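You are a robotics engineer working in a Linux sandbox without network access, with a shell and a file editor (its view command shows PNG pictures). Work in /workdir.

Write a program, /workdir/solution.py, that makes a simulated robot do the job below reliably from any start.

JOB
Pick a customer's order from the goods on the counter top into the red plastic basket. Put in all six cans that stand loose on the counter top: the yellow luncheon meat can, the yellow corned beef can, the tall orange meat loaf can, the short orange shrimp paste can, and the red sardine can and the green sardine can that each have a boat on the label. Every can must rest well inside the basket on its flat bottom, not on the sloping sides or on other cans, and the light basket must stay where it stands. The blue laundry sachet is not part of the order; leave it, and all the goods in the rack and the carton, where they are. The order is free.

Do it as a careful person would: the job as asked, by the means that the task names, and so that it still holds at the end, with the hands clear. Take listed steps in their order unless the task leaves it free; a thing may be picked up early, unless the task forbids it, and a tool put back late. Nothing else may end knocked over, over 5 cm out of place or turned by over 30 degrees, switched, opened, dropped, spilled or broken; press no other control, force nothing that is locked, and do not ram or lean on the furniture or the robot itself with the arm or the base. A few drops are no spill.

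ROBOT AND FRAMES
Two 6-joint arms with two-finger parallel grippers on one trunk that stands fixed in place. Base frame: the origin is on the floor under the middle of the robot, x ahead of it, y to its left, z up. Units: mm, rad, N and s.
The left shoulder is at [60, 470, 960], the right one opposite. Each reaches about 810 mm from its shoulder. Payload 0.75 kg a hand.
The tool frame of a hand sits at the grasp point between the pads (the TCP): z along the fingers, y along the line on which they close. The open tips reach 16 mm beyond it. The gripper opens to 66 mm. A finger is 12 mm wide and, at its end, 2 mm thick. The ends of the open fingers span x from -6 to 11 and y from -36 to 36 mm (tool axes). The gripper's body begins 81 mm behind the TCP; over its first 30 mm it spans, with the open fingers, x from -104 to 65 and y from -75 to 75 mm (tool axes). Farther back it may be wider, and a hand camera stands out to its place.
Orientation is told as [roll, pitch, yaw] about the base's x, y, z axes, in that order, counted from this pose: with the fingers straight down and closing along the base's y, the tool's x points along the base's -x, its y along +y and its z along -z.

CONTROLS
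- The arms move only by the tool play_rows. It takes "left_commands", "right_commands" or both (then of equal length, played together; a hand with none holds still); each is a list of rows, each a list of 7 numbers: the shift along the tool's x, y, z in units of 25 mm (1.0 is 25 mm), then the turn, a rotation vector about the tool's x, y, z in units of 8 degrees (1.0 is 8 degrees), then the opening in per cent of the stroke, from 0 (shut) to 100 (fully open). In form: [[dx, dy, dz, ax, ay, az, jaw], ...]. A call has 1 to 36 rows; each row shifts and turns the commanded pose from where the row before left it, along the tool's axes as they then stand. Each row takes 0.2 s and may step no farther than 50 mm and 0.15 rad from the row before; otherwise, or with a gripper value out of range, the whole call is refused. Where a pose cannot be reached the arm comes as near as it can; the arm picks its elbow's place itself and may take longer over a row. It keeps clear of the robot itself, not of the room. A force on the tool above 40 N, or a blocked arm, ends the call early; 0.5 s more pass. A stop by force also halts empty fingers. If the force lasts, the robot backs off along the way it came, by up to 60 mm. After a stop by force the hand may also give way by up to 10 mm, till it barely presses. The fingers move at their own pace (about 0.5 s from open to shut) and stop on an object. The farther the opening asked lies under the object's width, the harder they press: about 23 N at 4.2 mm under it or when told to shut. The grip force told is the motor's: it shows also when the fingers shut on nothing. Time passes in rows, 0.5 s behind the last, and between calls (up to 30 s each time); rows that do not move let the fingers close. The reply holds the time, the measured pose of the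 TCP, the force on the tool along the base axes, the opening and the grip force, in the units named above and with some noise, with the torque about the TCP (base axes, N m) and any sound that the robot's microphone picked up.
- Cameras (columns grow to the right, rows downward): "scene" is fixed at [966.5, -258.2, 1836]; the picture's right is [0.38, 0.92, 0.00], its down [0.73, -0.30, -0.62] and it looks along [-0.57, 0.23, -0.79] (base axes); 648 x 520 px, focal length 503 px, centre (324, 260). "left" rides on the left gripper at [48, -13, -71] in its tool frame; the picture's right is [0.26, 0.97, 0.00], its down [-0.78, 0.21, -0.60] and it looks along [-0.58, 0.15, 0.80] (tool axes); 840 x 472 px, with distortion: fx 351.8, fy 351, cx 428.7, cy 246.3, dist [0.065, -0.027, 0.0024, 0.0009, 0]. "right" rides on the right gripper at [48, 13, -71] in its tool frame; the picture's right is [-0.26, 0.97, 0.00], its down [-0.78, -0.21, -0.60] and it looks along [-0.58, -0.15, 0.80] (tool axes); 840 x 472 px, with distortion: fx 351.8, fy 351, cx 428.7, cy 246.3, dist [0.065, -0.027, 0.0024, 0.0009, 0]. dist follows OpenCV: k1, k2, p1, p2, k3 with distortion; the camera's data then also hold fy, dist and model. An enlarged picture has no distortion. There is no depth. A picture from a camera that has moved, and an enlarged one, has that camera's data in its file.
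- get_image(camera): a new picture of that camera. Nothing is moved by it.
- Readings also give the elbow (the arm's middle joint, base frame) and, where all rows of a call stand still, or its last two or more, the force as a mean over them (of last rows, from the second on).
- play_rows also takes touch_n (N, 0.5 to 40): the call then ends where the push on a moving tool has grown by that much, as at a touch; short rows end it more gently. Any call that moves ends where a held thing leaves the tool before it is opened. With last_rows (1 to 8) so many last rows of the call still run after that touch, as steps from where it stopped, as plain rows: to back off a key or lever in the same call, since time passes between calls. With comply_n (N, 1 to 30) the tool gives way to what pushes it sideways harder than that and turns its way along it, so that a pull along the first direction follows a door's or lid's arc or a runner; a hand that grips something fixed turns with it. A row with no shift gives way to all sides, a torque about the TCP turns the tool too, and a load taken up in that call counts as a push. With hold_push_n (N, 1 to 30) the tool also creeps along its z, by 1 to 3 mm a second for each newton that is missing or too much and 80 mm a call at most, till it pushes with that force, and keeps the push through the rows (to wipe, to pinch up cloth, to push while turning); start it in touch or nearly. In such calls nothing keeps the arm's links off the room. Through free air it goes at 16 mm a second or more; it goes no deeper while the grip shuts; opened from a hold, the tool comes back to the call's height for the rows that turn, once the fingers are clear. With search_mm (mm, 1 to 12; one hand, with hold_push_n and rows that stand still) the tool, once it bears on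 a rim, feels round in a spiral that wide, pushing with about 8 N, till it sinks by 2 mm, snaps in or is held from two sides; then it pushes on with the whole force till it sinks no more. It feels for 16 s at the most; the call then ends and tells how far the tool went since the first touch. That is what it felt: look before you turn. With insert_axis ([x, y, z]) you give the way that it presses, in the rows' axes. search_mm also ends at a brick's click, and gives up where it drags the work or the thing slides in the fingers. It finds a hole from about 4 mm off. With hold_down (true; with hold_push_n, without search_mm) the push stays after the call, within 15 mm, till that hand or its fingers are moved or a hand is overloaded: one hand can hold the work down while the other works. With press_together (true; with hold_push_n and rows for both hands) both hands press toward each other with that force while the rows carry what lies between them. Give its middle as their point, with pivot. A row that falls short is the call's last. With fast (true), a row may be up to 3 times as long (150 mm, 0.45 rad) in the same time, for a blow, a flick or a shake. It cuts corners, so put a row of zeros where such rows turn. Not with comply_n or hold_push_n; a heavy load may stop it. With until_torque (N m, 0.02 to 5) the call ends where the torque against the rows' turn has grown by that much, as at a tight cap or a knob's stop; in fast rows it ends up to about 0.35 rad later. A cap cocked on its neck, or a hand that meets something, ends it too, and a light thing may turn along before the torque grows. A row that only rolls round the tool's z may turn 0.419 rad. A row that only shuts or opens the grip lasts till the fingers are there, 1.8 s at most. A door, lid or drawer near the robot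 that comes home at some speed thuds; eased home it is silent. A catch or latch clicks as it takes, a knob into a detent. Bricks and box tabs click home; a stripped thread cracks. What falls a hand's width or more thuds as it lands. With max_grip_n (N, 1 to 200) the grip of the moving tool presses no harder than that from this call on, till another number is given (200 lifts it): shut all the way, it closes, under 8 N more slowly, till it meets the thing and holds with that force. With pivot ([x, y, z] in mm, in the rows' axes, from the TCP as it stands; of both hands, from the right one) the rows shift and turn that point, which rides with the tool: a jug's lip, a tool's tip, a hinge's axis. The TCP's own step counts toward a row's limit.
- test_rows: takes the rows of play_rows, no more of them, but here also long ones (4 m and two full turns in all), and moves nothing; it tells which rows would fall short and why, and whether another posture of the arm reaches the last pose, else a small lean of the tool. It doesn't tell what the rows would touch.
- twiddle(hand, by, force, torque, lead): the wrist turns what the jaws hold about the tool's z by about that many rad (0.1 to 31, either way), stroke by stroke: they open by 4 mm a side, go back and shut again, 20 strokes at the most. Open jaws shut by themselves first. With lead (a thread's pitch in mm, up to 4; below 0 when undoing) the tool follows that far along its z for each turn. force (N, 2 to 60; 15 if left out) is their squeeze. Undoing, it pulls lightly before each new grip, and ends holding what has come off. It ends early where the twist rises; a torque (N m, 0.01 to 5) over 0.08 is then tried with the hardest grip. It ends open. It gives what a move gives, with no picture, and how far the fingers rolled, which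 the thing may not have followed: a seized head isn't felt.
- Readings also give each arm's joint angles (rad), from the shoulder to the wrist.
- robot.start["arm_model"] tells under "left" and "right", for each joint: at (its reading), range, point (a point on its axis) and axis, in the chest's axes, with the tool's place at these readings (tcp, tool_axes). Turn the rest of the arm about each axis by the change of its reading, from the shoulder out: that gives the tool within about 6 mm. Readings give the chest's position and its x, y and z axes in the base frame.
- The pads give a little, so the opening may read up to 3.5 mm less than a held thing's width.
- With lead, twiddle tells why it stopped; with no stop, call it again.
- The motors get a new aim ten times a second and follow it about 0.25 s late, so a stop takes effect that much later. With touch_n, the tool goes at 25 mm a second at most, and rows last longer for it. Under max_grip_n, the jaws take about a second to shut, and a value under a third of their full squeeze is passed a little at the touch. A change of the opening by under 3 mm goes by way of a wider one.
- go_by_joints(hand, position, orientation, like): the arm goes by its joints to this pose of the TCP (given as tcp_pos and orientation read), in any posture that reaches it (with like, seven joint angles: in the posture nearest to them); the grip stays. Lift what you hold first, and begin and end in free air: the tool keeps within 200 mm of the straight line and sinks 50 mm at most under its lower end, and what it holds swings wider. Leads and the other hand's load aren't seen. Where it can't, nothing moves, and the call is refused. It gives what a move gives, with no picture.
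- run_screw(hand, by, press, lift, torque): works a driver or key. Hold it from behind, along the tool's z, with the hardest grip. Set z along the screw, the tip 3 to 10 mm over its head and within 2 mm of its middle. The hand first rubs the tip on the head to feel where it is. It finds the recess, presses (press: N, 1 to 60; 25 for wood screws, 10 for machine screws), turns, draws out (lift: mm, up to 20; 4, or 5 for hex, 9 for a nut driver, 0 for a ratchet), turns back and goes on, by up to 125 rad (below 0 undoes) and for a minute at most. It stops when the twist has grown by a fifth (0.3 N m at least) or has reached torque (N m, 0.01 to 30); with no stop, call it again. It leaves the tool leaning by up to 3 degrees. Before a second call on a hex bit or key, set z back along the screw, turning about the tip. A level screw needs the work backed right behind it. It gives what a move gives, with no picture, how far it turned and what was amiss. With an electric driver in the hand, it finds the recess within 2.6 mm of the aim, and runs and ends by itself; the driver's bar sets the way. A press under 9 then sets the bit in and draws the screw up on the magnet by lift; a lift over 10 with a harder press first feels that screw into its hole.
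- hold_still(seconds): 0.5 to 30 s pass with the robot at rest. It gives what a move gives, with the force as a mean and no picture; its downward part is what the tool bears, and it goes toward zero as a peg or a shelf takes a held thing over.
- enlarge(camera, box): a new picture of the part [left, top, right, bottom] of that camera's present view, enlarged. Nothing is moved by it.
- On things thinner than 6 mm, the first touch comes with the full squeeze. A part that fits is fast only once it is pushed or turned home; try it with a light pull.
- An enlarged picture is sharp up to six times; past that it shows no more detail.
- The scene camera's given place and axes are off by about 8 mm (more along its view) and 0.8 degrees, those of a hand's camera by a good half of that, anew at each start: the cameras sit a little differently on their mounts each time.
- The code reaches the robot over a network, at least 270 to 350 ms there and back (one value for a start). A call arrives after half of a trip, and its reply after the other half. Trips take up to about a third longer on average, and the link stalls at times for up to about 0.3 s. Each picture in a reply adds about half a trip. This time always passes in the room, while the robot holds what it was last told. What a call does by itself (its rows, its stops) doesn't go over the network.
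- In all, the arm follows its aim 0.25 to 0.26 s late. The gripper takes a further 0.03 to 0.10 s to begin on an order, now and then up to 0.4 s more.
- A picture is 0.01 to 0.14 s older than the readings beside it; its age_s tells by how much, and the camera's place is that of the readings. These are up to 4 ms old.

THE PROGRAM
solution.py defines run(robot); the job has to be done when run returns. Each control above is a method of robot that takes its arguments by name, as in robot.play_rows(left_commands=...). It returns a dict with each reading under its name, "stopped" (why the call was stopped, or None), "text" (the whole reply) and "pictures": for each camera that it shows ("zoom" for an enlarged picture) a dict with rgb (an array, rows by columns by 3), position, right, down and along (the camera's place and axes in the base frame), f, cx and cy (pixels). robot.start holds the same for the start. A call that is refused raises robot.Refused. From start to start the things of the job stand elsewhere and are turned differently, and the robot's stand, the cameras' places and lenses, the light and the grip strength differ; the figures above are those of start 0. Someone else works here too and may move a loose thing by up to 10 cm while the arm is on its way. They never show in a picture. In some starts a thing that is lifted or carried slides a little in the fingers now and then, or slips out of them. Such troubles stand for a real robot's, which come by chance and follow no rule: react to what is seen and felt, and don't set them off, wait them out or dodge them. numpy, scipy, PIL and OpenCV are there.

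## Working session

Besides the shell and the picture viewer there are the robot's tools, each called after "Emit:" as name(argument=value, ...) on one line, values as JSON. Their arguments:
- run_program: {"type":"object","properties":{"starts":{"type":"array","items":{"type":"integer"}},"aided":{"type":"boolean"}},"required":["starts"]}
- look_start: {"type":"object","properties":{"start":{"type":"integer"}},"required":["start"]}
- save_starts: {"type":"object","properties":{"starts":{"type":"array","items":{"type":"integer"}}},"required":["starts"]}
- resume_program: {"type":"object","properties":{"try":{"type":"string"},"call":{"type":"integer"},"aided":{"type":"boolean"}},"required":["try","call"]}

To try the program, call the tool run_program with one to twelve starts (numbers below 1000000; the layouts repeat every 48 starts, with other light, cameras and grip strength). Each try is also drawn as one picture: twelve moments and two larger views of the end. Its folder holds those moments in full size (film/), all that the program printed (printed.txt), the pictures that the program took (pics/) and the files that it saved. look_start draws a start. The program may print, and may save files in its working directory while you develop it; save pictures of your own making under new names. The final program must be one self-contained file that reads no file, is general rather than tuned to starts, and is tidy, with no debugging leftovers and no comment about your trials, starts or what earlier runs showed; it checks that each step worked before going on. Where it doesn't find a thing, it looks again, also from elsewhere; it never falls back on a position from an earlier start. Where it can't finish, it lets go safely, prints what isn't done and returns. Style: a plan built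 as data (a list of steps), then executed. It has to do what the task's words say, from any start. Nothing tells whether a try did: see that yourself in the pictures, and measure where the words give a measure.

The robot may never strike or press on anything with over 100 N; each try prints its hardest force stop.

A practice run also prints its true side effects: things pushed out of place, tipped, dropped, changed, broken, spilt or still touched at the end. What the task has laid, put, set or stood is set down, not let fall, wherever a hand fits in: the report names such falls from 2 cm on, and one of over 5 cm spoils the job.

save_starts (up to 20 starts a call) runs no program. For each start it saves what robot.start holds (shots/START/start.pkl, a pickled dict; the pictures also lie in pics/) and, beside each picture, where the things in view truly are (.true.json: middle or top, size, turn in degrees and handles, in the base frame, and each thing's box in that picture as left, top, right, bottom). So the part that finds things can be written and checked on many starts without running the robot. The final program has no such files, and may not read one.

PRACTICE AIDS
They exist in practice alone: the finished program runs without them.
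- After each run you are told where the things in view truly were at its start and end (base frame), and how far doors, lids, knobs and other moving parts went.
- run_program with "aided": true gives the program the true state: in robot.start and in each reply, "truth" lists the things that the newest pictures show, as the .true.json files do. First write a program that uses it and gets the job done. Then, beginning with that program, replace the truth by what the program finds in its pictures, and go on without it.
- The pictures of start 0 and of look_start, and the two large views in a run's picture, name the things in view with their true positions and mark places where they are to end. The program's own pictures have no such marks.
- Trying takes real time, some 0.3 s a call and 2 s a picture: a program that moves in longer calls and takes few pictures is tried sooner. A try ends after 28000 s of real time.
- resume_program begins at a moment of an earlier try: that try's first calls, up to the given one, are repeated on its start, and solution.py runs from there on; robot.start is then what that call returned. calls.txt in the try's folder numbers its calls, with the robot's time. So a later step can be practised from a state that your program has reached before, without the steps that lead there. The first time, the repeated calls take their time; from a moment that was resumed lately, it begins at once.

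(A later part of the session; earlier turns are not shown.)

```bash
cd /workdir; cat src/p0*.py src/p1*.py
```

```text
"""Picks the six loose cans from the counter top into the red basket.

The counter is surveyed in pictures, a list of steps is planned from a model of
the arms and hands, and the steps are carried out one by one under the eye of
the hand cameras. The counter is surveyed again after every step; where it is
not as the plan expects, the rest is planned anew from what is seen. A can under
the carton's open flap is drawn out, or else the flap is lifted and laid back.
"""
from collections import Counter
from contextlib import suppress
from dataclasses import dataclass, replace
from functools import lru_cache, partial
from itertools import product

import cv2
import numpy as np
from scipy.spatial import cKDTree
from scipy.spatial.transform import Rotation

# Sizes, in mm.
COUNTER_Z = 920.0
CAN_R = 27.0
TALL, SHORT = 87.5, 54.0
FLOOR_Z = COUNTER_Z + 3.0           # the basket's flat bottom
FLOOR_AXES = (123.0, 91.0)
RIM_AXES = (134.3, 99.5)
RIM_R = 3.5
RIM_Z = COUNTER_Z + 86.0
HANDLE_AXES = (133.0, 95.0)         # the handle lies folded on one half of the rim
HANDLE_Z = RIM_Z + 8.0
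CARTON_HALF = (95.0, 125.0)
CARTON_Z = COUNTER_Z + 103.0
SIDE_FLAP, FRONT_FLAP = 92.0, 36.0  # how far they stand out
FLAP_HALF = 89.5                    # half a side flap's length
LAID, RAISED = -0.1, 2.2            # a side flap's angle over the level, in rad

SHOULDER = {"left": np.array([60.0, 470.0, 960.0]), "right": np.array([60.0, -470.0, 960.0])}
HANDS = tuple(SHOULDER)
ARM = 605.8                         # shoulder to wrist, stretched
REACH = 594.0                       # as far as it is stretched here
HAND = 200.0                        # wrist to TCP
STROKE = 66.0
GRIP_DEPTH = 14.0                   # of the TCP under the lid
CAMERA = np.array([48, 0, -71])     # in the tool frame
PARK_Z, LOOK_Z = 1120.0, 1165.0     # of the TCP
UP = np.array([0.0, 0.0, 1.0])

ORDER = ("yellow", "yellow", "orange", "short", "red", "green")


@dataclass(eq=False)
class Can:
    """A can on the counter or in the basket; if it lies, `lying` is the heading from foot to lid."""
    kind: str
    xy: np.ndarray
    in_basket: bool = False
    lying: float = None
    packed: bool = False            # set down on the basket's flat bottom
    ends_known: bool = False        # the pull tab has shown which end is the lid

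    @property
    def upright(self):
        return self.lying is None

    @property
    def colour(self):
        return "orange" if self.kind == "short" else self.kind

    @property
    def height(self):
        return SHORT if self.kind == "short" else TALL

    @property
    def ground(self):
        return FLOOR_Z if self.in_basket else COUNTER_Z

    @property
    def top(self):
        return self.ground + (self.height if self.upright else 2 * CAN_R)

    @property
    def middle(self):
        return at_height(self.xy, (self.ground + self.top) / 2)

    @property
    def axis(self):
        return UP if self.upright else at_height(heading(self.lying), 0)

    @property
    def lid(self):
        return self.middle + self.axis * self.height / 2

    @property
    def foot(self):
        return self.middle - self.axis * self.height / 2


@dataclass
class Scene:
    """What stands on the counter. The basket is (x, y, yaw); `bounds` outlines known counter.

    `flap` is the angle of the carton's right flap. `snags` holds the hand, its place and its axes
    wherever a move has gone wrong.
    """
    basket: np.ndarray
    cans: list
    carton: np.ndarray = None
    sachet: np.ndarray = None
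    bounds: np.ndarray = None
    flap: float = LAID
    snags: tuple = ()

    def nearest(self, can):
        return min(self.cans, key=lambda other: length(other.xy - can.xy))

    def swapping(self, can, *others):
        """The scene without a can, or with another in its stead."""
        gone = self.nearest(can)
        return replace(self, cans=[other for other in self.cans if other is not gone] + list(others))

    def matches(self, other):
        return (len(self.cans) == len(other.cans) and (self.basket == other.basket).all()
                and abs(self.flap - other.flap) < 0.12
                and all(length(other.nearest(can).lid - can.lid) < 5 for can in self.cans))


def lacking(cans):
    """The kinds in the order that some cans do not make up."""
    return list((Counter(ORDER) - Counter(can.kind for can in cans)).elements())


@dataclass
class Move:
    """One step of the plan: a hand takes a can and sets it down as `goal`.

    `pick` and `place` are the hand's yaw, tilt and roll. The TCP goes `depth` under the lid and
    stays `shy` of the can's axis. The hand comes from above, or, if `slanting`, along its fingers.
    A can that is `drawn` stays on the counter all the way.
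    """
    hand: str
    can: Can
    pick: np.ndarray
    goal: Can
    place: np.ndarray
    depth: float = GRIP_DEPTH
    shy: float = 0.0
    slanting: bool = False
    drawn: bool = False

    def outcome(self, scene):
        return scene.swapping(self.can, self.goal)


@dataclass
class Fold:
    """One step of the plan: shut fingers turn the carton's right flap to an angle.

    The TCP goes along `way`, with the hand's yaw, tilt and roll at `angles`.
    """
    hand: str
    flap: float
    way: np.ndarray
    angles: np.ndarray

    def outcome(self, scene):
        return replace(scene, flap=self.flap)


class Trouble(Exception):
    """A step did not go as planned."""


class Stopped(Trouble):
    """An arm did not get to the end of a move."""


class NotThere(Trouble):
    """A thing is not where it was taken to be."""


def persist(action, *arguments):
    """Does something, with two more tries where it runs into trouble."""
    for _ in range(2):
        with suppress(Trouble):
            return action(*arguments)
    return action(*arguments)


# ---------------------------------------------------------------- geometry

def heading(yaw):
    return np.stack([np.cos(yaw), np.sin(yaw)], -1)


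def turned(xy, yaw):
    x, y, c, s = xy[..., 0], xy[..., 1], np.cos(yaw), np.sin(yaw)
    return np.stack([c * x - s * y, s * x + c * y], -1)


def at_height(xy, z):
    xy = np.asarray(xy, float)
    return np.concatenate([xy, np.broadcast_to(z, xy.shape[:-1])[..., None]], -1)


def length(v):
    return np.linalg.norm(v, axis=-1)


def unit(v):
    return v / np.maximum(length(v), 1e-9)[..., None]


def dot(a, b):
    return (a * b).sum(-1)


def wrap(angle):
    return (angle + np.pi) % (2 * np.pi) - np.pi


def rotation(vector):
    return Rotation.from_rotvec(vector).as_matrix()


def turning(a, b):
    """The least rotation that takes one direction to another."""
    return rotation(unit(np.cross(a, b)) * np.arccos(np.clip(dot(a, b), -1, 1))[..., None])


def grid(*ranges):
    """All combinations of some ranges, one to a row."""
    return np.stack(np.meshgrid(*ranges, indexing="ij"), -1).reshape(-1, len(ranges)).astype(float)


def line(a, b, count):
    share = np.linspace(0, 1, count)[:, None]
    return np.asarray(a)[..., None, :] * (1 - share) + np.asarray(b)[..., None, :] * share


def oval(pose, axes, count):
    """Points round an oval at (x, y) or (x, y, yaw)."""
    ring = heading(np.linspace(0, 2 * np.pi, count, endpoint=False)) * axes
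    return pose[..., None, :2] + turned(ring, pose[..., 2:3].sum(-1, keepdims=True))


def depth_inside(pose, axes, xy):
    """How far points lie inside an oval (negative outside)."""
    local = turned(xy - pose[:2], -pose[2]) / axes
    return np.sign(1 - length(local)) * cKDTree(oval(pose, axes, 180)).query(xy)[0]


def tool_axes(yaw, tilt, roll=0.0):
    """The fingers lean by `tilt` from straight down toward `yaw`; without roll they close level."""
    angles = np.stack(np.broadcast_arrays(roll, -tilt, yaw), -1)
    matrices = Rotation.from_euler("xyz", angles.reshape(-1, 3)).as_matrix()
    return matrices.reshape(angles.shape + (3,)) * (-1, 1, -1)


def tool_angles(axes):
    return Rotation.from_matrix(axes * (-1, 1, -1)).as_euler("xyz")[..., ::-1] * (1, -1, 1)


def bearing(hand, xy):
    offset = xy[..., :2] - SHOULDER[hand][:2]
    return np.arctan2(offset[..., 1], offset[..., 0])


def sideways(hand, xy):
    """The level direction in which an arm swings past a place."""
    return at_height(heading(bearing(hand, xy) + np.pi / 2), 0)


def posture(hand, tcp, axes):
    """The elbow's and the wrist's place from the shoulder, and the level axis that the arm bends about."""
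    wrist = tcp - HAND * axes[..., 2] - SHOULDER[hand]
    side = unit(np.cross(UP, wrist))
    sag = np.sqrt(np.maximum(ARM ** 2 - dot(wrist, wrist), 0))[..., None]
    return (wrist + sag * np.cross(unit(wrist), side)) / 2, wrist, side


def wrist_axes(hand, tcp, axes):
    """The axes of the three wrist joints in a pose, one to a row."""
    elbow, wrist, _ = posture(hand, tcp, axes)
    return unit(np.array([wrist - elbow, np.cross(wrist - elbow, axes[:, 2]), axes[:, 2]]))


def flexed(hand, tcp, axes, angles):
    """The pose with the wrist joints turned further by some angles."""
    turn = np.linalg.multi_dot(rotation(wrist_axes(hand, tcp, axes) * angles[:, None]))
    return tcp + HAND * (turn @ axes - axes)[:, 2], turn @ axes


def stretch(hand, tcp, axes):
    """Shoulder-to-wrist distance of a pose; beyond reach where a wrist joint would be cramped."""
    elbow, wrist, side = posture(hand, tcp, axes)
    forearm = unit(wrist - elbow)
    bend, hinge = dot(forearm, axes[..., 2]), unit(np.cross(forearm, axes[..., 2]))
    good = ((length(wrist[..., :2]) > 110) & (bend < 0.96) & (bend > -0.53)
            & (dot(hinge, side) > -0.2) & (dot(hinge, axes[..., 1]) > -0.85))
    return np.where(good, length(wrist), 2 * ARM)


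@lru_cache(None)
def hand_points(opening, spacing):
    """Points on the skin of a hand, in its tool frame."""
    boxes = [((-55, -75, -110), (25, 75, -81)),         # body
             ((40, -27, -90), (65, 27, -66)),           # camera, of either hand
             ((-104, -25, -140), (-55, 25, -88)),       # block on the far side
             ((-35, -35, -235), (35, 35, -110))]        # wrist
    for z, side in product(np.arange(16, -81, -spacing), (-1, 1)):
        grown = min((16 - z) / 66, 1)
        boxes.append(((-6 - 18 * grown, side * opening / 2, z),
                      (11 + 16 * grown, side * (opening / 2 + 2.5 + 22 * grown), z)))
    skins = []
    for low, high in boxes:
        points = grid(*(np.linspace(a, b, int(np.ceil(abs(b - a) / spacing)) + 1) for a, b in zip(low, high)))
        skins.append(points[((points == low) | (points == high)).any(1)])
    return np.vstack(skins)


GAP_CELL, GAP_HALF = 2.0, 120


@lru_cache(None)
def underside(tilt, opening):
    """Height of a hand's underside over the TCP, as a map seen from above."""
    points = hand_points(opening, 1.4) @ tool_axes(0, tilt).T
    cell = np.clip(np.rint(points[:, :2] / GAP_CELL).astype(int) + GAP_HALF, 0, 2 * GAP_HALF)
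    heights = np.full((2 * GAP_HALF + 1,) * 2, 1e3)
    np.minimum.at(heights, tuple(cell.T), points[:, 2])
    return heights


@lru_cache(None)
def gap_table(tilt, opening, radius, rise):
    """Gap between a hand and a post whose top is `rise` over the TCP, by the post's place.

    Parts far from the TCP count as larger, since the hand's lean is not known well.
    """
    heights = underside(tilt, opening)
    table = np.full(heights.shape, 60.0, np.float32)
    for above in range(-24, 41, 2):
        solid = (heights <= rise + above).astype(np.uint8)
        if solid.any():
            outside, inside = (cv2.distanceTransform(m, cv2.DIST_L2, 5) for m in (1 - solid, solid))
            aside = (outside - np.maximum(inside - 1, 0)) * GAP_CELL - radius
            table = np.minimum(table, corner_gap(aside, above))
    far = length(np.moveaxis(np.indices(table.shape), 0, -1) - GAP_HALF) * GAP_CELL
    return table - (0.05 * np.maximum(far - radius - 40, 0)).astype(np.float32)


def corner_gap(a, b):
    """Distance from a solid's corner, given the distances from its two faces."""
    return np.hypot(np.maximum(a, 0), np.maximum(b, 0)) + np.minimum(np.maximum(a, b), 0)


def hand_gap(xy, z, yaw, tilt, opening, posts, radius, top):
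    """Smallest gap between a hand that comes down to (xy, z) and a set of like posts."""
    table = gap_table(float(tilt), opening, radius, round(top - z))
    local = turned((posts - xy[..., None, :]).astype(np.float32), np.float32(-yaw))
    cell = np.clip(np.rint(local / GAP_CELL).astype(int) + GAP_HALF, 0, 2 * GAP_HALF)
    return table[cell[..., 0], cell[..., 1]].min(-1)


def by_flap(angle, along, out, off=0.0):
    """A place along the right flap's hinge, out from it and off its upper face, if the carton is at (0, 0)."""
    y, z = np.moveaxis(turned(np.stack(np.broadcast_arrays(out, off), -1), angle), -1, 0)
    return np.stack(np.broadcast_arrays(along, -CARTON_HALF[1] - y, CARTON_Z + z), -1)


def flap_corners(carton, angle=LAID):
    """The corners of the right flap at an angle, of the left flap and of the hanging front flap."""
    across, out = np.array([(-1, 1, 1, -1), (0, 0, 1, 1)])
    right, left = (by_flap(turn, across * FLAP_HALF, out * SIDE_FLAP) for turn in (angle, LAID))
    front = np.c_[-CARTON_HALF[0] - out * FRONT_FLAP, across * (CARTON_HALF[1] - 5), CARTON_Z + 4 - out * 86]
    return [at_height(carton, 0)[..., None, :] + flap for flap in (right, left * (1, -1, 1), front)]


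def carton_posts(scene):
    """Points round the carton's flaps, in sets of like height: (places, top)."""
    points = np.vstack([line(a, b, int(length(b - a) / 8) + 2) for flap in flap_corners(scene.carton, scene.flap)
                        for a, b in zip(flap, np.roll(flap, 1, 0))])
    tops = CARTON_Z + 20 * np.ceil(np.maximum(points[:, 2] - CARTON_Z - 5, 0) / 20)
    return [(points[tops == top, :2], top) for top in np.unique(tops)]


def carton_gap(scene, points):
    """Distance of points from the carton: its box with the hanging front flap, and its side flaps.

    These give a little to a push from below.
    """
    (x, y), (dx, dy, z) = CARTON_HALF, np.moveaxis(points - at_height(scene.carton, CARTON_Z), -1, 0)
    front = FRONT_FLAP * np.clip(0.1 - z / 86, 0, 1)
    box = corner_gap(corner_gap(abs(dx + front / 2) - x - front / 2, abs(dy) - y), z)
    out, off = np.moveaxis(turned(np.stack([abs(dy) - y, z], -1), -max(scene.flap, 0) * (dy < 0)), -1, 0)
    flaps = corner_gap(corner_gap(abs(dx) - FLAP_HALF, abs(out - SIDE_FLAP / 2) - SIDE_FLAP / 2), abs(off) - 4)
    return np.minimum(box, flaps)


def clearance(scene, points):
    """Distance of points from the basket, the carton and the cans."""
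    z = points[..., 2]
    axes = np.add(FLOOR_AXES, np.clip((z[..., None] - FLOOR_Z) / (RIM_Z - FLOOR_Z), 0, 1) * np.subtract(RIM_AXES, FLOOR_AXES))
    local = turned(points[..., :2] - scene.basket[:2], -scene.basket[2]) / axes
    wall = (length(local) - 1) / np.maximum(length(unit(local) / axes), 1e-3)
    gap = corner_gap(abs(wall) - RIM_R, z - HANDLE_Z)
    if scene.carton is not None:
        gap = np.minimum(gap, carton_gap(scene, points))
    for can in scene.cans:
        along = dot(points - can.middle, can.axis)
        across = length(points - can.middle - along[..., None] * can.axis)
        gap = np.minimum(gap, corner_gap(across - CAN_R, abs(along) - can.height / 2))
    return gap
```

```bash
cd /workdir; cat src/p2*.py
```

```text
# ---------------------------------------------------------------- planning

TILTS = np.radians([10, 20, 28, 35, 41, 47, 53])
YAWS = np.radians(np.arange(-120, 121, 10))
RELEASE = 60.0              # opening for letting go in the basket
HOVER_Z = CARTON_Z + 14     # of a carried can's foot
SLOT_CELL = 3.0
RELAY_COST = 0.25
OVERLAP = 3.2               # the most that the model of a hand may cut into the model of a thing
TOO_RISKY = 1.5
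DRAW_LIMIT = 0.0
HOPELESS = 100.0


def risk(gap):
    return np.exp(np.minimum(-gap / 4.0, 8)).astype(np.float32)


def snag_cost(scene, hand, xy, axes):
    """A cost on poses like those in which a move has gone wrong."""
    return sum(0.4 * np.exp(-(length(xy - place) / 35) ** 2 - (3 - (axes * bad).sum((-2, -1))) / 0.16)
               for which, place, bad in scene.snags if which == hand)


def reach_cost(scene, hand, xy, z, height):
    """Cost (..., tilt, yaw) of gripping at z and of holding the can high over that place."""
    xy, tilt, yaw = xy[..., None, None, :], TILTS[:, None], YAWS[None, :]
    low = stretch(hand, at_height(xy, z), tool_axes(yaw, tilt))
    arm, lean = height - GRIP_DEPTH, np.radians(10)
    high = stretch(hand, at_height(xy - heading(yaw) * arm * np.sin(lean), HOVER_Z + arm), tool_axes(yaw, tilt + lean))
    askew = abs(wrap(yaw - bearing(hand, xy)))
    return np.float32(0.3 * risk((REACH - low) * 0.5) + 0.15 * risk((REACH - high) * 0.5) + 0.01 * askew ** 2
                      + (askew > 1.7) + 0.05 * (tilt - 0.5) ** 2 + snag_cost(scene, hand, xy, tool_axes(yaw, tilt)))


def gap_cost(xy, z, opening, posts, radius, top):
    """Cost (..., tilt, yaw) of a hand's nearness to posts."""
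    gaps = [[hand_gap(xy, z, yaw, tilt, opening, posts, radius, top) for yaw in YAWS] for tilt in TILTS]
    return 0.5 * risk(np.moveaxis(np.array(gaps), (0, 1), (-2, -1)))


def counter_cost(scene, xy, height):
    """Cost (..., hand, tilt, yaw) of an open hand at a can on the counter, other cans apart."""
    z = COUNTER_Z + height - GRIP_DEPTH
    cost = gap_cost(xy, z, STROKE, oval(scene.basket, RIM_AXES, 72), RIM_R, HANDLE_Z)
    if scene.carton is not None:
        cost = cost + np.max([gap_cost(xy, z, STROKE, posts, 2.0, top) for posts, top in carton_posts(scene)], 0)
    return np.stack([cost + reach_cost(scene, hand, xy, z, height) for hand in HANDS], -3)


def neighbour_cost(xy, height, other):
    """Cost (..., 1, tilt, yaw) of a can and an open hand near another can."""
    ends = np.array([other.lid, other.foot])[:, :2]
    cost = gap_cost(xy, COUNTER_Z + height - GRIP_DEPTH, STROKE, ends, CAN_R, other.top)
    return (cost + risk(length(xy[..., None, :] - ends).min(-1) - 2 * CAN_R)[..., None, None])[..., None, :, :]


@lru_cache(None)
def packing_cost(height, other_height):
    """Cost (dx, dy, tilt, yaw) of standing a can beside another one in the basket."""
    offset = grid(np.arange(-50, 51), np.arange(-50, 51)).reshape(101, 101, 2) * SLOT_CELL
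    cost = gap_cost(offset, height - GRIP_DEPTH, RELEASE, np.zeros((1, 2)), CAN_R, other_height)
    return cost + risk(length(offset) - 2 * CAN_R)[..., None, None]


def basket_cost(scene):
    """The grid of places in the basket, and the cost (place, hand, tilt, yaw) for either height."""
    basket, cells = scene.basket, grid(np.arange(-32, 33), np.arange(-32, 33)).astype(int)
    wall = depth_inside(basket, FLOOR_AXES, basket[:2] + cells * SLOT_CELL) - CAN_R
    inside = wall > 5
    index = np.where(inside, np.cumsum(inside) - 1, -1).reshape(65, 65)
    xy, costs = basket[:2] + cells[inside] * SLOT_CELL, {}
    for height in (TALL, SHORT):
        z = FLOOR_Z + height - GRIP_DEPTH
        cost = gap_cost(xy, z, RELEASE, oval(basket, RIM_AXES, 72), RIM_R, HANDLE_Z - 3)
        cost += 1.5 * risk(wall[inside])[:, None, None]
        costs[height] = np.stack([cost + reach_cost(scene, hand, xy, z, height) for hand in HANDS], 1)
    return cells[inside], index, costs


class Planner:
    """Finds the order, hands, grips and places that keep the widest gaps all round.

    Cans that are not ready to be taken, or not found yet, come last and only have a place kept for them.
    """

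    def __init__(self, scene, ready, rng):
        self.scene, self.ready, self.rng = scene, ready, rng
        self.cans = (ready + [can for can in scene.cans if can not in ready and not can.in_basket]
                     + [Can(kind, np.zeros(2)) for kind in lacking(scene.cans)])
        self.cells, self.index, costs = basket_cost(scene)
        self.short = np.array([can.height == SHORT for can in self.cans], int)
        self.pair = np.array([[packing_cost(a, b) for b in (TALL, SHORT)] for a in (TALL, SHORT)])
        self.slot = np.array([costs[TALL], costs[SHORT]])
        for can in (can for can in scene.cans if can.in_basket):
            for end in (can.lid, can.foot)[:2 - can.upright]:
                cell = np.rint((end[:2] - scene.basket[:2]) / SLOT_CELL).astype(int)
                dx, dy = np.clip(self.cells - cell + 50, 0, 100).T
                self.slot += self.pair[:, int(can.top < RIM_Z), dx, dy][:, :, None]
        # pick[can, cans still there as bits] is the cost (hand, tilt, yaw) of taking that can.
        there = np.arange(2 ** len(self.cans))
        self.pick = np.zeros((len(self.cans), len(there), 2, len(TILTS), len(YAWS)), np.float32)
        self.pick[len(ready):, there % 2 ** len(ready) > 0] = HOPELESS
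        for i, can in enumerate(ready):
            self.pick[i] = counter_cost(scene, can.xy, can.height)
            for j, other in enumerate(self.cans):
                if j != i:
                    self.pick[i, there >> j & 1 == 1] += neighbour_cost(can.xy, can.height, other)
        spots, cost = free_spots(replace(scene, cans=[]))
        self.spots, self.spot_cost = np.vstack([spots, ready[0].xy]), np.r_[cost, HOPELESS]
        self.at_spots = {height: [counter_cost(scene, self.spots, height)]
                         + [neighbour_cost(self.spots, height, other) for other in self.cans]
                         for height in {can.height for can in ready}}
        self.fetch = self.pick.min(-1)
        for i, left in product(range(len(ready)), there):
            if left >> i & 1:
                self.fetch[i, left] = np.minimum(self.fetch[i, left], self.relays(i, left)[1].min(0))

    def relays(self, i, left):
        """A can may first be set on a free spot, to change the hand or the grip.

        Returns the cost (spot, hand, tilt, yaw) of a hand there, and that (spot, hand, tilt) of fetching the can so.
        """
        fixed, *others = self.at_spots[self.cans[i].height]
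        at_spot = fixed + sum(cost for j, cost in enumerate(others) if j != i and left >> j & 1)
        least = at_spot.min(-1)
        bringing = RELAY_COST + self.spot_cost + (least + self.pick[i, left].min(-1)).min((1, 2))
        return at_spot, least + bringing[:, None, None]

    def steps(self, order, slots):
        """For a batch of plans, yields each step's can, the cans left and the placing cost."""
        left = np.full(len(order), 2 ** len(self.cans) - 1)
        for k in range(len(self.cans)):
            can, beside = order[:, k], 0
            for j in range(k):
                dx, dy = np.clip(self.cells[slots[:, k]] - self.cells[slots[:, j]] + 50, 0, 100).T
                beside = beside + self.pair[self.short[can], self.short[order[:, j]], dx, dy][:, None]
            yield can, left, self.slot[self.short[can], slots[:, k]] + beside
            left = left - 2 ** can

    def cost(self, order, slots):
        return sum((self.fetch[can, left] + place.min(-1)).min((1, 2))
                   for can, left, place in self.steps(order, slots))

    def vary(self, order, slots, spread):
        rng, rows, count = self.rng, np.arange(len(order)), len(self.cans)
        order, slots = order.copy(), slots.copy()
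        a, b = rng.integers(count, size=(2, len(order)))
        for genes in (order, slots):
            swap = rows[rng.random(len(rows)) < 0.2]
            genes[swap, a[swap]], genes[swap, b[swap]] = genes[swap, b[swap]], genes[swap, a[swap]]
        jump = rng.normal(size=(*slots.shape, 2)) * (rng.random((*slots.shape, 1)) < 0.4)
        cell = np.rint(self.cells[slots] + jump * spread * rng.random((len(rows), 1, 1))).astype(int)
        moved = self.index[tuple(np.moveaxis(np.clip(cell + 32, 0, 64), -1, 0))]
        return order, np.where(moved < 0, slots, moved)

    def search(self, tribes=300):
        """Anneals many plans side by side; the worse half gives way to the better now and then."""
        rng, count = self.rng, len(self.cans)
        order = np.argsort(rng.random((tribes, count)), 1)
        slots = rng.integers(len(self.cells), size=(tribes, count))
        cost, rounds = self.cost(order, slots), 120 * count
        for turn in range(rounds):
            heat = 1 - turn / rounds
            new_order, new_slots = self.vary(order, slots, 1.5 + 14 * heat ** 2)
            new_cost = self.cost(new_order, new_slots)
            take = new_cost < cost * np.exp(0.1 * heat * rng.exponential(size=tribes))
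            order[take], slots[take], cost[take] = new_order[take], new_slots[take], new_cost[take]
            if turn % (rounds // 8) == rounds // 8 - 1:
                best = np.argsort(cost)[np.arange(tribes) % (tribes // 2)]
                order, slots, cost = order[best], slots[best], cost[best]
        best = cost.argmin()
        return order[best:best + 1], slots[best:best + 1]

    def plan(self):
        order, slots = self.search()
        moves = []
        for slot, ((i,), (left,), (place,)) in zip(slots[0], self.steps(order, slots)):
            can, pick = self.cans[i], self.pick[i, left]
            if can not in self.ready:
                break
            goal = Can(can.kind, self.scene.basket[:2] + self.cells[slot] * SLOT_CELL, in_basket=True, packed=True)
            at_spot, relayed = self.relays(i, left)
            relayed = (relayed + place.min(-1)).min((1, 2))
            if relayed.min() < (pick.min(-1) + place.min(-1)).min():
                spot = relayed.argmin()
                moves.append(best_move(can, pick, replace(can, xy=self.spots[spot]), at_spot[spot]))
                can, pick = moves[-1].goal, at_spot[spot]
            moves.append(best_move(can, pick, goal, place))
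        return moves


def best_move(can, pick, goal, place):
    """The move that costs least, given the costs (hand, tilt, yaw) at both of its ends."""
    hand, tilt = divmod((pick.min(-1) + place.min(-1)).argmin(), len(TILTS))
    first, last = (np.array([YAWS[end[hand, tilt].argmin()], TILTS[tilt], 0]) for end in (pick, place))
    return Move(HANDS[hand], can, first, goal, last)


def known_counter(scene):
    """The outline of what is surely counter: all between the things on it, and on to the line of the foremost."""
    spots = [can.xy for can in scene.cans] + [xy for xy in [scene.sachet] if xy is not None]
    points = np.vstack([oval(scene.basket, FLOOR_AXES, 24), *(oval(xy, CAN_R, 12) for xy in spots)])
    front = grid([points[:, 0].min() + 10], [points[:, 1].min(), points[:, 1].max()])
    return cv2.convexHull(np.float32(np.vstack([points, front])))


def free_spots(scene):
    """Bare places on the counter, and a cost that is least far from other things and from its bounds."""
    spots = grid(np.arange(200, 760, 15), np.arange(-560, 700, 15))
    inside = np.array([cv2.pointPolygonTest(scene.bounds, tuple(spot), True) for spot in spots]) - CAN_R
    gap = np.minimum(clearance(scene, at_height(spots, RIM_Z)), clearance(scene, at_height(spots, COUNTER_Z + CAN_R)))
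    if scene.sachet is not None:
        gap = np.minimum(gap, length(spots - scene.sachet) - 50)
    if scene.flap != LAID:          # a carried can does not pass over a raised flap
        gap = np.minimum(gap, scene.carton[1] - CARTON_HALF[1] - spots[:, 1])
    free = (inside > 0) & (gap > CAN_R + 20) & (depth_inside(scene.basket, RIM_AXES, spots) < 0)
    return spots[free], 0.05 * (np.exp(-inside / 30) + np.exp((CAN_R - gap) / 40))[free]


def slanting_cost(scene, tcp, axes, ground, opening=STROKE):
    """Cost (pose, hand) of a hand that comes along its fingers to each of some poses."""
    tcp, fingers = np.broadcast_arrays(tcp, axes[..., 2])
    yaw, _, roll = tool_angles(axes).T
    costs = []
    for hand in HANDS:
        span = np.max([stretch(hand, tcp + way, axes) for way in (0, -90 * fingers, 50 * UP - 90 * fingers)], 0)
        askew = abs(wrap(yaw - bearing(hand, tcp)))
        costs.append(risk((REACH - span) * 0.5) + 0.01 * askew ** 2 + HOPELESS * (askew > 2.4) + 0.2 * roll ** 2
                     + snag_cost(scene, hand, tcp[:, :2], axes))
    costs = np.stack(costs, -1)
    points = hand_points(opening, 9.0)
    doubt = 0.04 * np.maximum(length(points) - 40, 0)
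    for i in np.flatnonzero(costs.min(-1) < TOO_RISKY):
        skin = tcp[i] + points @ axes[i].T
        gap = (skin[:, 2] - ground - doubt).min()
        if gap > -OVERLAP:
            way = skin - np.array([0, 25, 55, 90])[:, None, None] * fingers[i]
            near = way[..., 2] < CARTON_Z + 30 + SIDE_FLAP * (scene.flap != LAID)
            gap = (clearance(scene, way[near]) - np.broadcast_to(doubt, near.shape)[near]).min(initial=gap + 2)
        costs[i] += 0.5 * risk(gap) + HOPELESS * (gap <= -OVERLAP)
    return costs


def grips(scene, can, tilts, depths, shies=(0,)):
    """Ways to grip a can across, best first: (cost, hand, tilt to its axis, depth, shy, tool angles)."""
    options = grid(np.radians(np.arange(-180, 180, 5 if can.upright else 10)), tilts, depths, shies)
    axes = turning(UP, can.axis) @ tool_axes(options[:, 0], options[:, 1])
    usable = (axes[:, 2, 2] < -0.25) & (abs(axes[:, 2, 1]) < 0.55)
    options, axes = options[usable], axes[usable]
    depth, shy = options[:, 2:3], options[:, 3:]
    costs = slanting_cost(scene, can.lid - depth * can.axis - shy * axes[..., 2], axes, can.ground) + 0.02 * shy
    order = np.unravel_index(np.argsort(costs, None)[:(costs < TOO_RISKY).sum()], costs.shape)
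    return [(costs[i, hand], HANDS[hand], *options[i, 1:], tool_angles(axes[i])) for i, hand in zip(*order)]


def open_spots(scene, count):
    """A few of the freest spots, spread over the counter."""
    spots, cost = free_spots(scene)
    for _ in range(count):
        if len(spots):
            best = spots[cost.argmin()]
            yield best
            apart = length(spots - best) > 60
            spots, cost = spots[apart], cost[apart]


def stand_up(scene, can):
    """A move that stands a stray can on a free spot, or else lays it so that this can be done next."""
    scene = scene.swapping(can)
    spots = np.array(list(open_spots(scene, 14)))
    rank, yaw = grid(np.arange(len(spots)), np.radians(np.arange(-180, 180, 20))).T
    xy, depths = spots[rank.astype(int)], (18, 30, 44) if can.height == TALL else (20, 27)

    @lru_cache(None)
    def holding(upright, tilt, depth, shy):
        """For each of the places, the cost (place, hand) and the axes of a hand at the can."""
        goal = Can(can.kind, xy, lying=None if upright else yaw)
        axes = tool_axes(yaw, tilt) if upright else tool_axes(yaw + np.pi * (tilt < 0), tilt - np.sign(tilt) * np.pi / 2)
        tcp = goal.lid - depth * goal.axis - shy * axes[..., 2]
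        return slanting_cost(scene, tcp, axes, COUNTER_Z) + 0.003 * rank[:, None], axes

    def best(upright, tilts, depths, later, least):
        move = None
        for cost, hand, tilt, depth, shy, pick in grips(scene, can, np.radians(np.r_[tilts, -tilts]), depths, (0, 8)):
            if cost < least:
                costs, axes = holding(upright, tilt, depth, shy)
                costs = cost + costs[:, HANDS.index(hand)] + later
                i = costs.argmin()
                if costs[i] < least:
                    goal = Can(can.kind, xy[i], lying=None if upright else yaw[i], ends_known=can.ends_known)
                    least, move = costs[i], Move(hand, can, pick, goal, tool_angles(axes[i]), depth, shy, slanting=True)
        return move

    def standing_next():
        ways = product(np.radians((44, 62, -53)), depths[:1], [0])
        return np.min([holding(False, *way)[0] + holding(True, *way)[0].min(0) for way in ways], (0, 2))

    if not len(spots):
        return None
    return (best(True, np.arange(17, 81, 9), depths, 0, TOO_RISKY / 2)
            or not can.upright and best(False, np.arange(30, 151, 12), [can.height / 2], standing_next(), TOO_RISKY)
            or best(True, np.arange(17, 81, 9), depths, 0, 2 * TOO_RISKY))


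def under_flap(scene, can, margin):
    ends = at_height(np.array([can.lid, can.foot])[:, :2], CARTON_Z)
    return scene.carton is not None and carton_gap(scene, ends).min() < CAN_R + margin


def draw_out(scene, can, limit):
    """A move that grips a can low down and draws it out from under the carton's flap."""
    scene = scene.swapping(can)
    tilts = np.arange(45, 82, 6) if can.upright else np.arange(-120, 121, 15)
    for first, hand, _, depth, shy, pick in grips(scene, can, np.radians(tilts), np.arange(24, 55, 6), (0, 10)):
        axes, gaps = tool_axes(*pick), []
        for far in range(0, 161, 8):
            goal = replace(can, xy=can.xy - far * unit(axes[:2, 2]))
            gaps.append(clearance(scene, line(goal.foot, goal.lid, 5)[1:4]).min() - CAN_R)
            if not under_flap(scene, goal, 22):
                tcp = goal.lid - depth * goal.axis - shy * axes[:, 2]
                cost = slanting_cost(scene, tcp, axes[None], COUNTER_Z)[0, HANDS.index(hand)]
                if max(first, cost) < limit and min(gaps) > min(gaps[0], 5) - 1:
                    return Move(hand, can, pick, goal, pick, depth, shy, slanting=True, drawn=True)
                break
    return None


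def fold(scene, goal):
    """Steps, one or none, in which the fingertips get behind the flap's front end and turn it to an angle."""
    if scene.flap == goal:
        return []
    yaw, tilt, bite, out, behind = grid(np.radians(np.arange(-30, 41, 10)), np.radians(np.arange(44, 69, 8)),
                                        (13, 19), np.arange(28, 85, 14), (30, 42, 54)).T
    axes, sense = tool_axes(yaw, tilt), np.sign(goal - scene.flap)
    angles = np.r_[scene.flap, np.linspace(scene.flap, goal, 9)][:, None]
    tips = by_flap(angles, bite - FLAP_HALF, np.vstack([out, np.linspace(out, 72, 9)]),
                   -sense * np.vstack([behind, np.full((9, len(out)), 9)]))
    ways = at_height(scene.carton, 0) + tips - 16 * axes[..., 2]
    costs = sum(slanting_cost(scene, ways[end], axes, COUNTER_Z, 0) for end in (0, -1))
    i, hand = divmod((costs + (0.001 * (behind - out) - 0.01 * bite)[:, None]).argmin(), len(HANDS))
    return [Fold(HANDS[hand], goal, ways[:, i], np.array([yaw[i], tilt[i], 0]))] if costs[i, hand] < TOO_RISKY else []


def make_plan(scene, rng):
    """The list of steps that packs the order, as far as it can be foreseen.

    The flap is raised only for cans that cannot be had otherwise, when no other can is left to take.
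    """
    loose, ready = [can for can in scene.cans if not can.packed], []
    covered = [can for can in loose if under_flap(replace(scene, flap=LAID), can, 4) and can.xy[1] < scene.carton[1]]
    for can in loose if scene.flap == LAID else covered:
        if under_flap(scene, can, 4):
            move = draw_out(scene, can, DRAW_LIMIT if can in covered and scene.flap == LAID else TOO_RISKY)
        elif can.in_basket or not can.upright:
            move = stand_up(scene, can)
        else:
            move = ready.append(can)
        if move:
            return [move] + (make_plan(move.outcome(scene), rng) if move.goal.upright else [])
    if ready:
        return Planner(scene, ready, rng).plan()
    if covered and scene.flap < RAISED - 0.3:
        rest = make_plan(replace(scene, flap=RAISED), rng)
        if isinstance(next(iter(rest), None), Move):
            return [step for first in fold(scene, RAISED) for step in (first, *rest)]
    return fold(scene, LAID)
```

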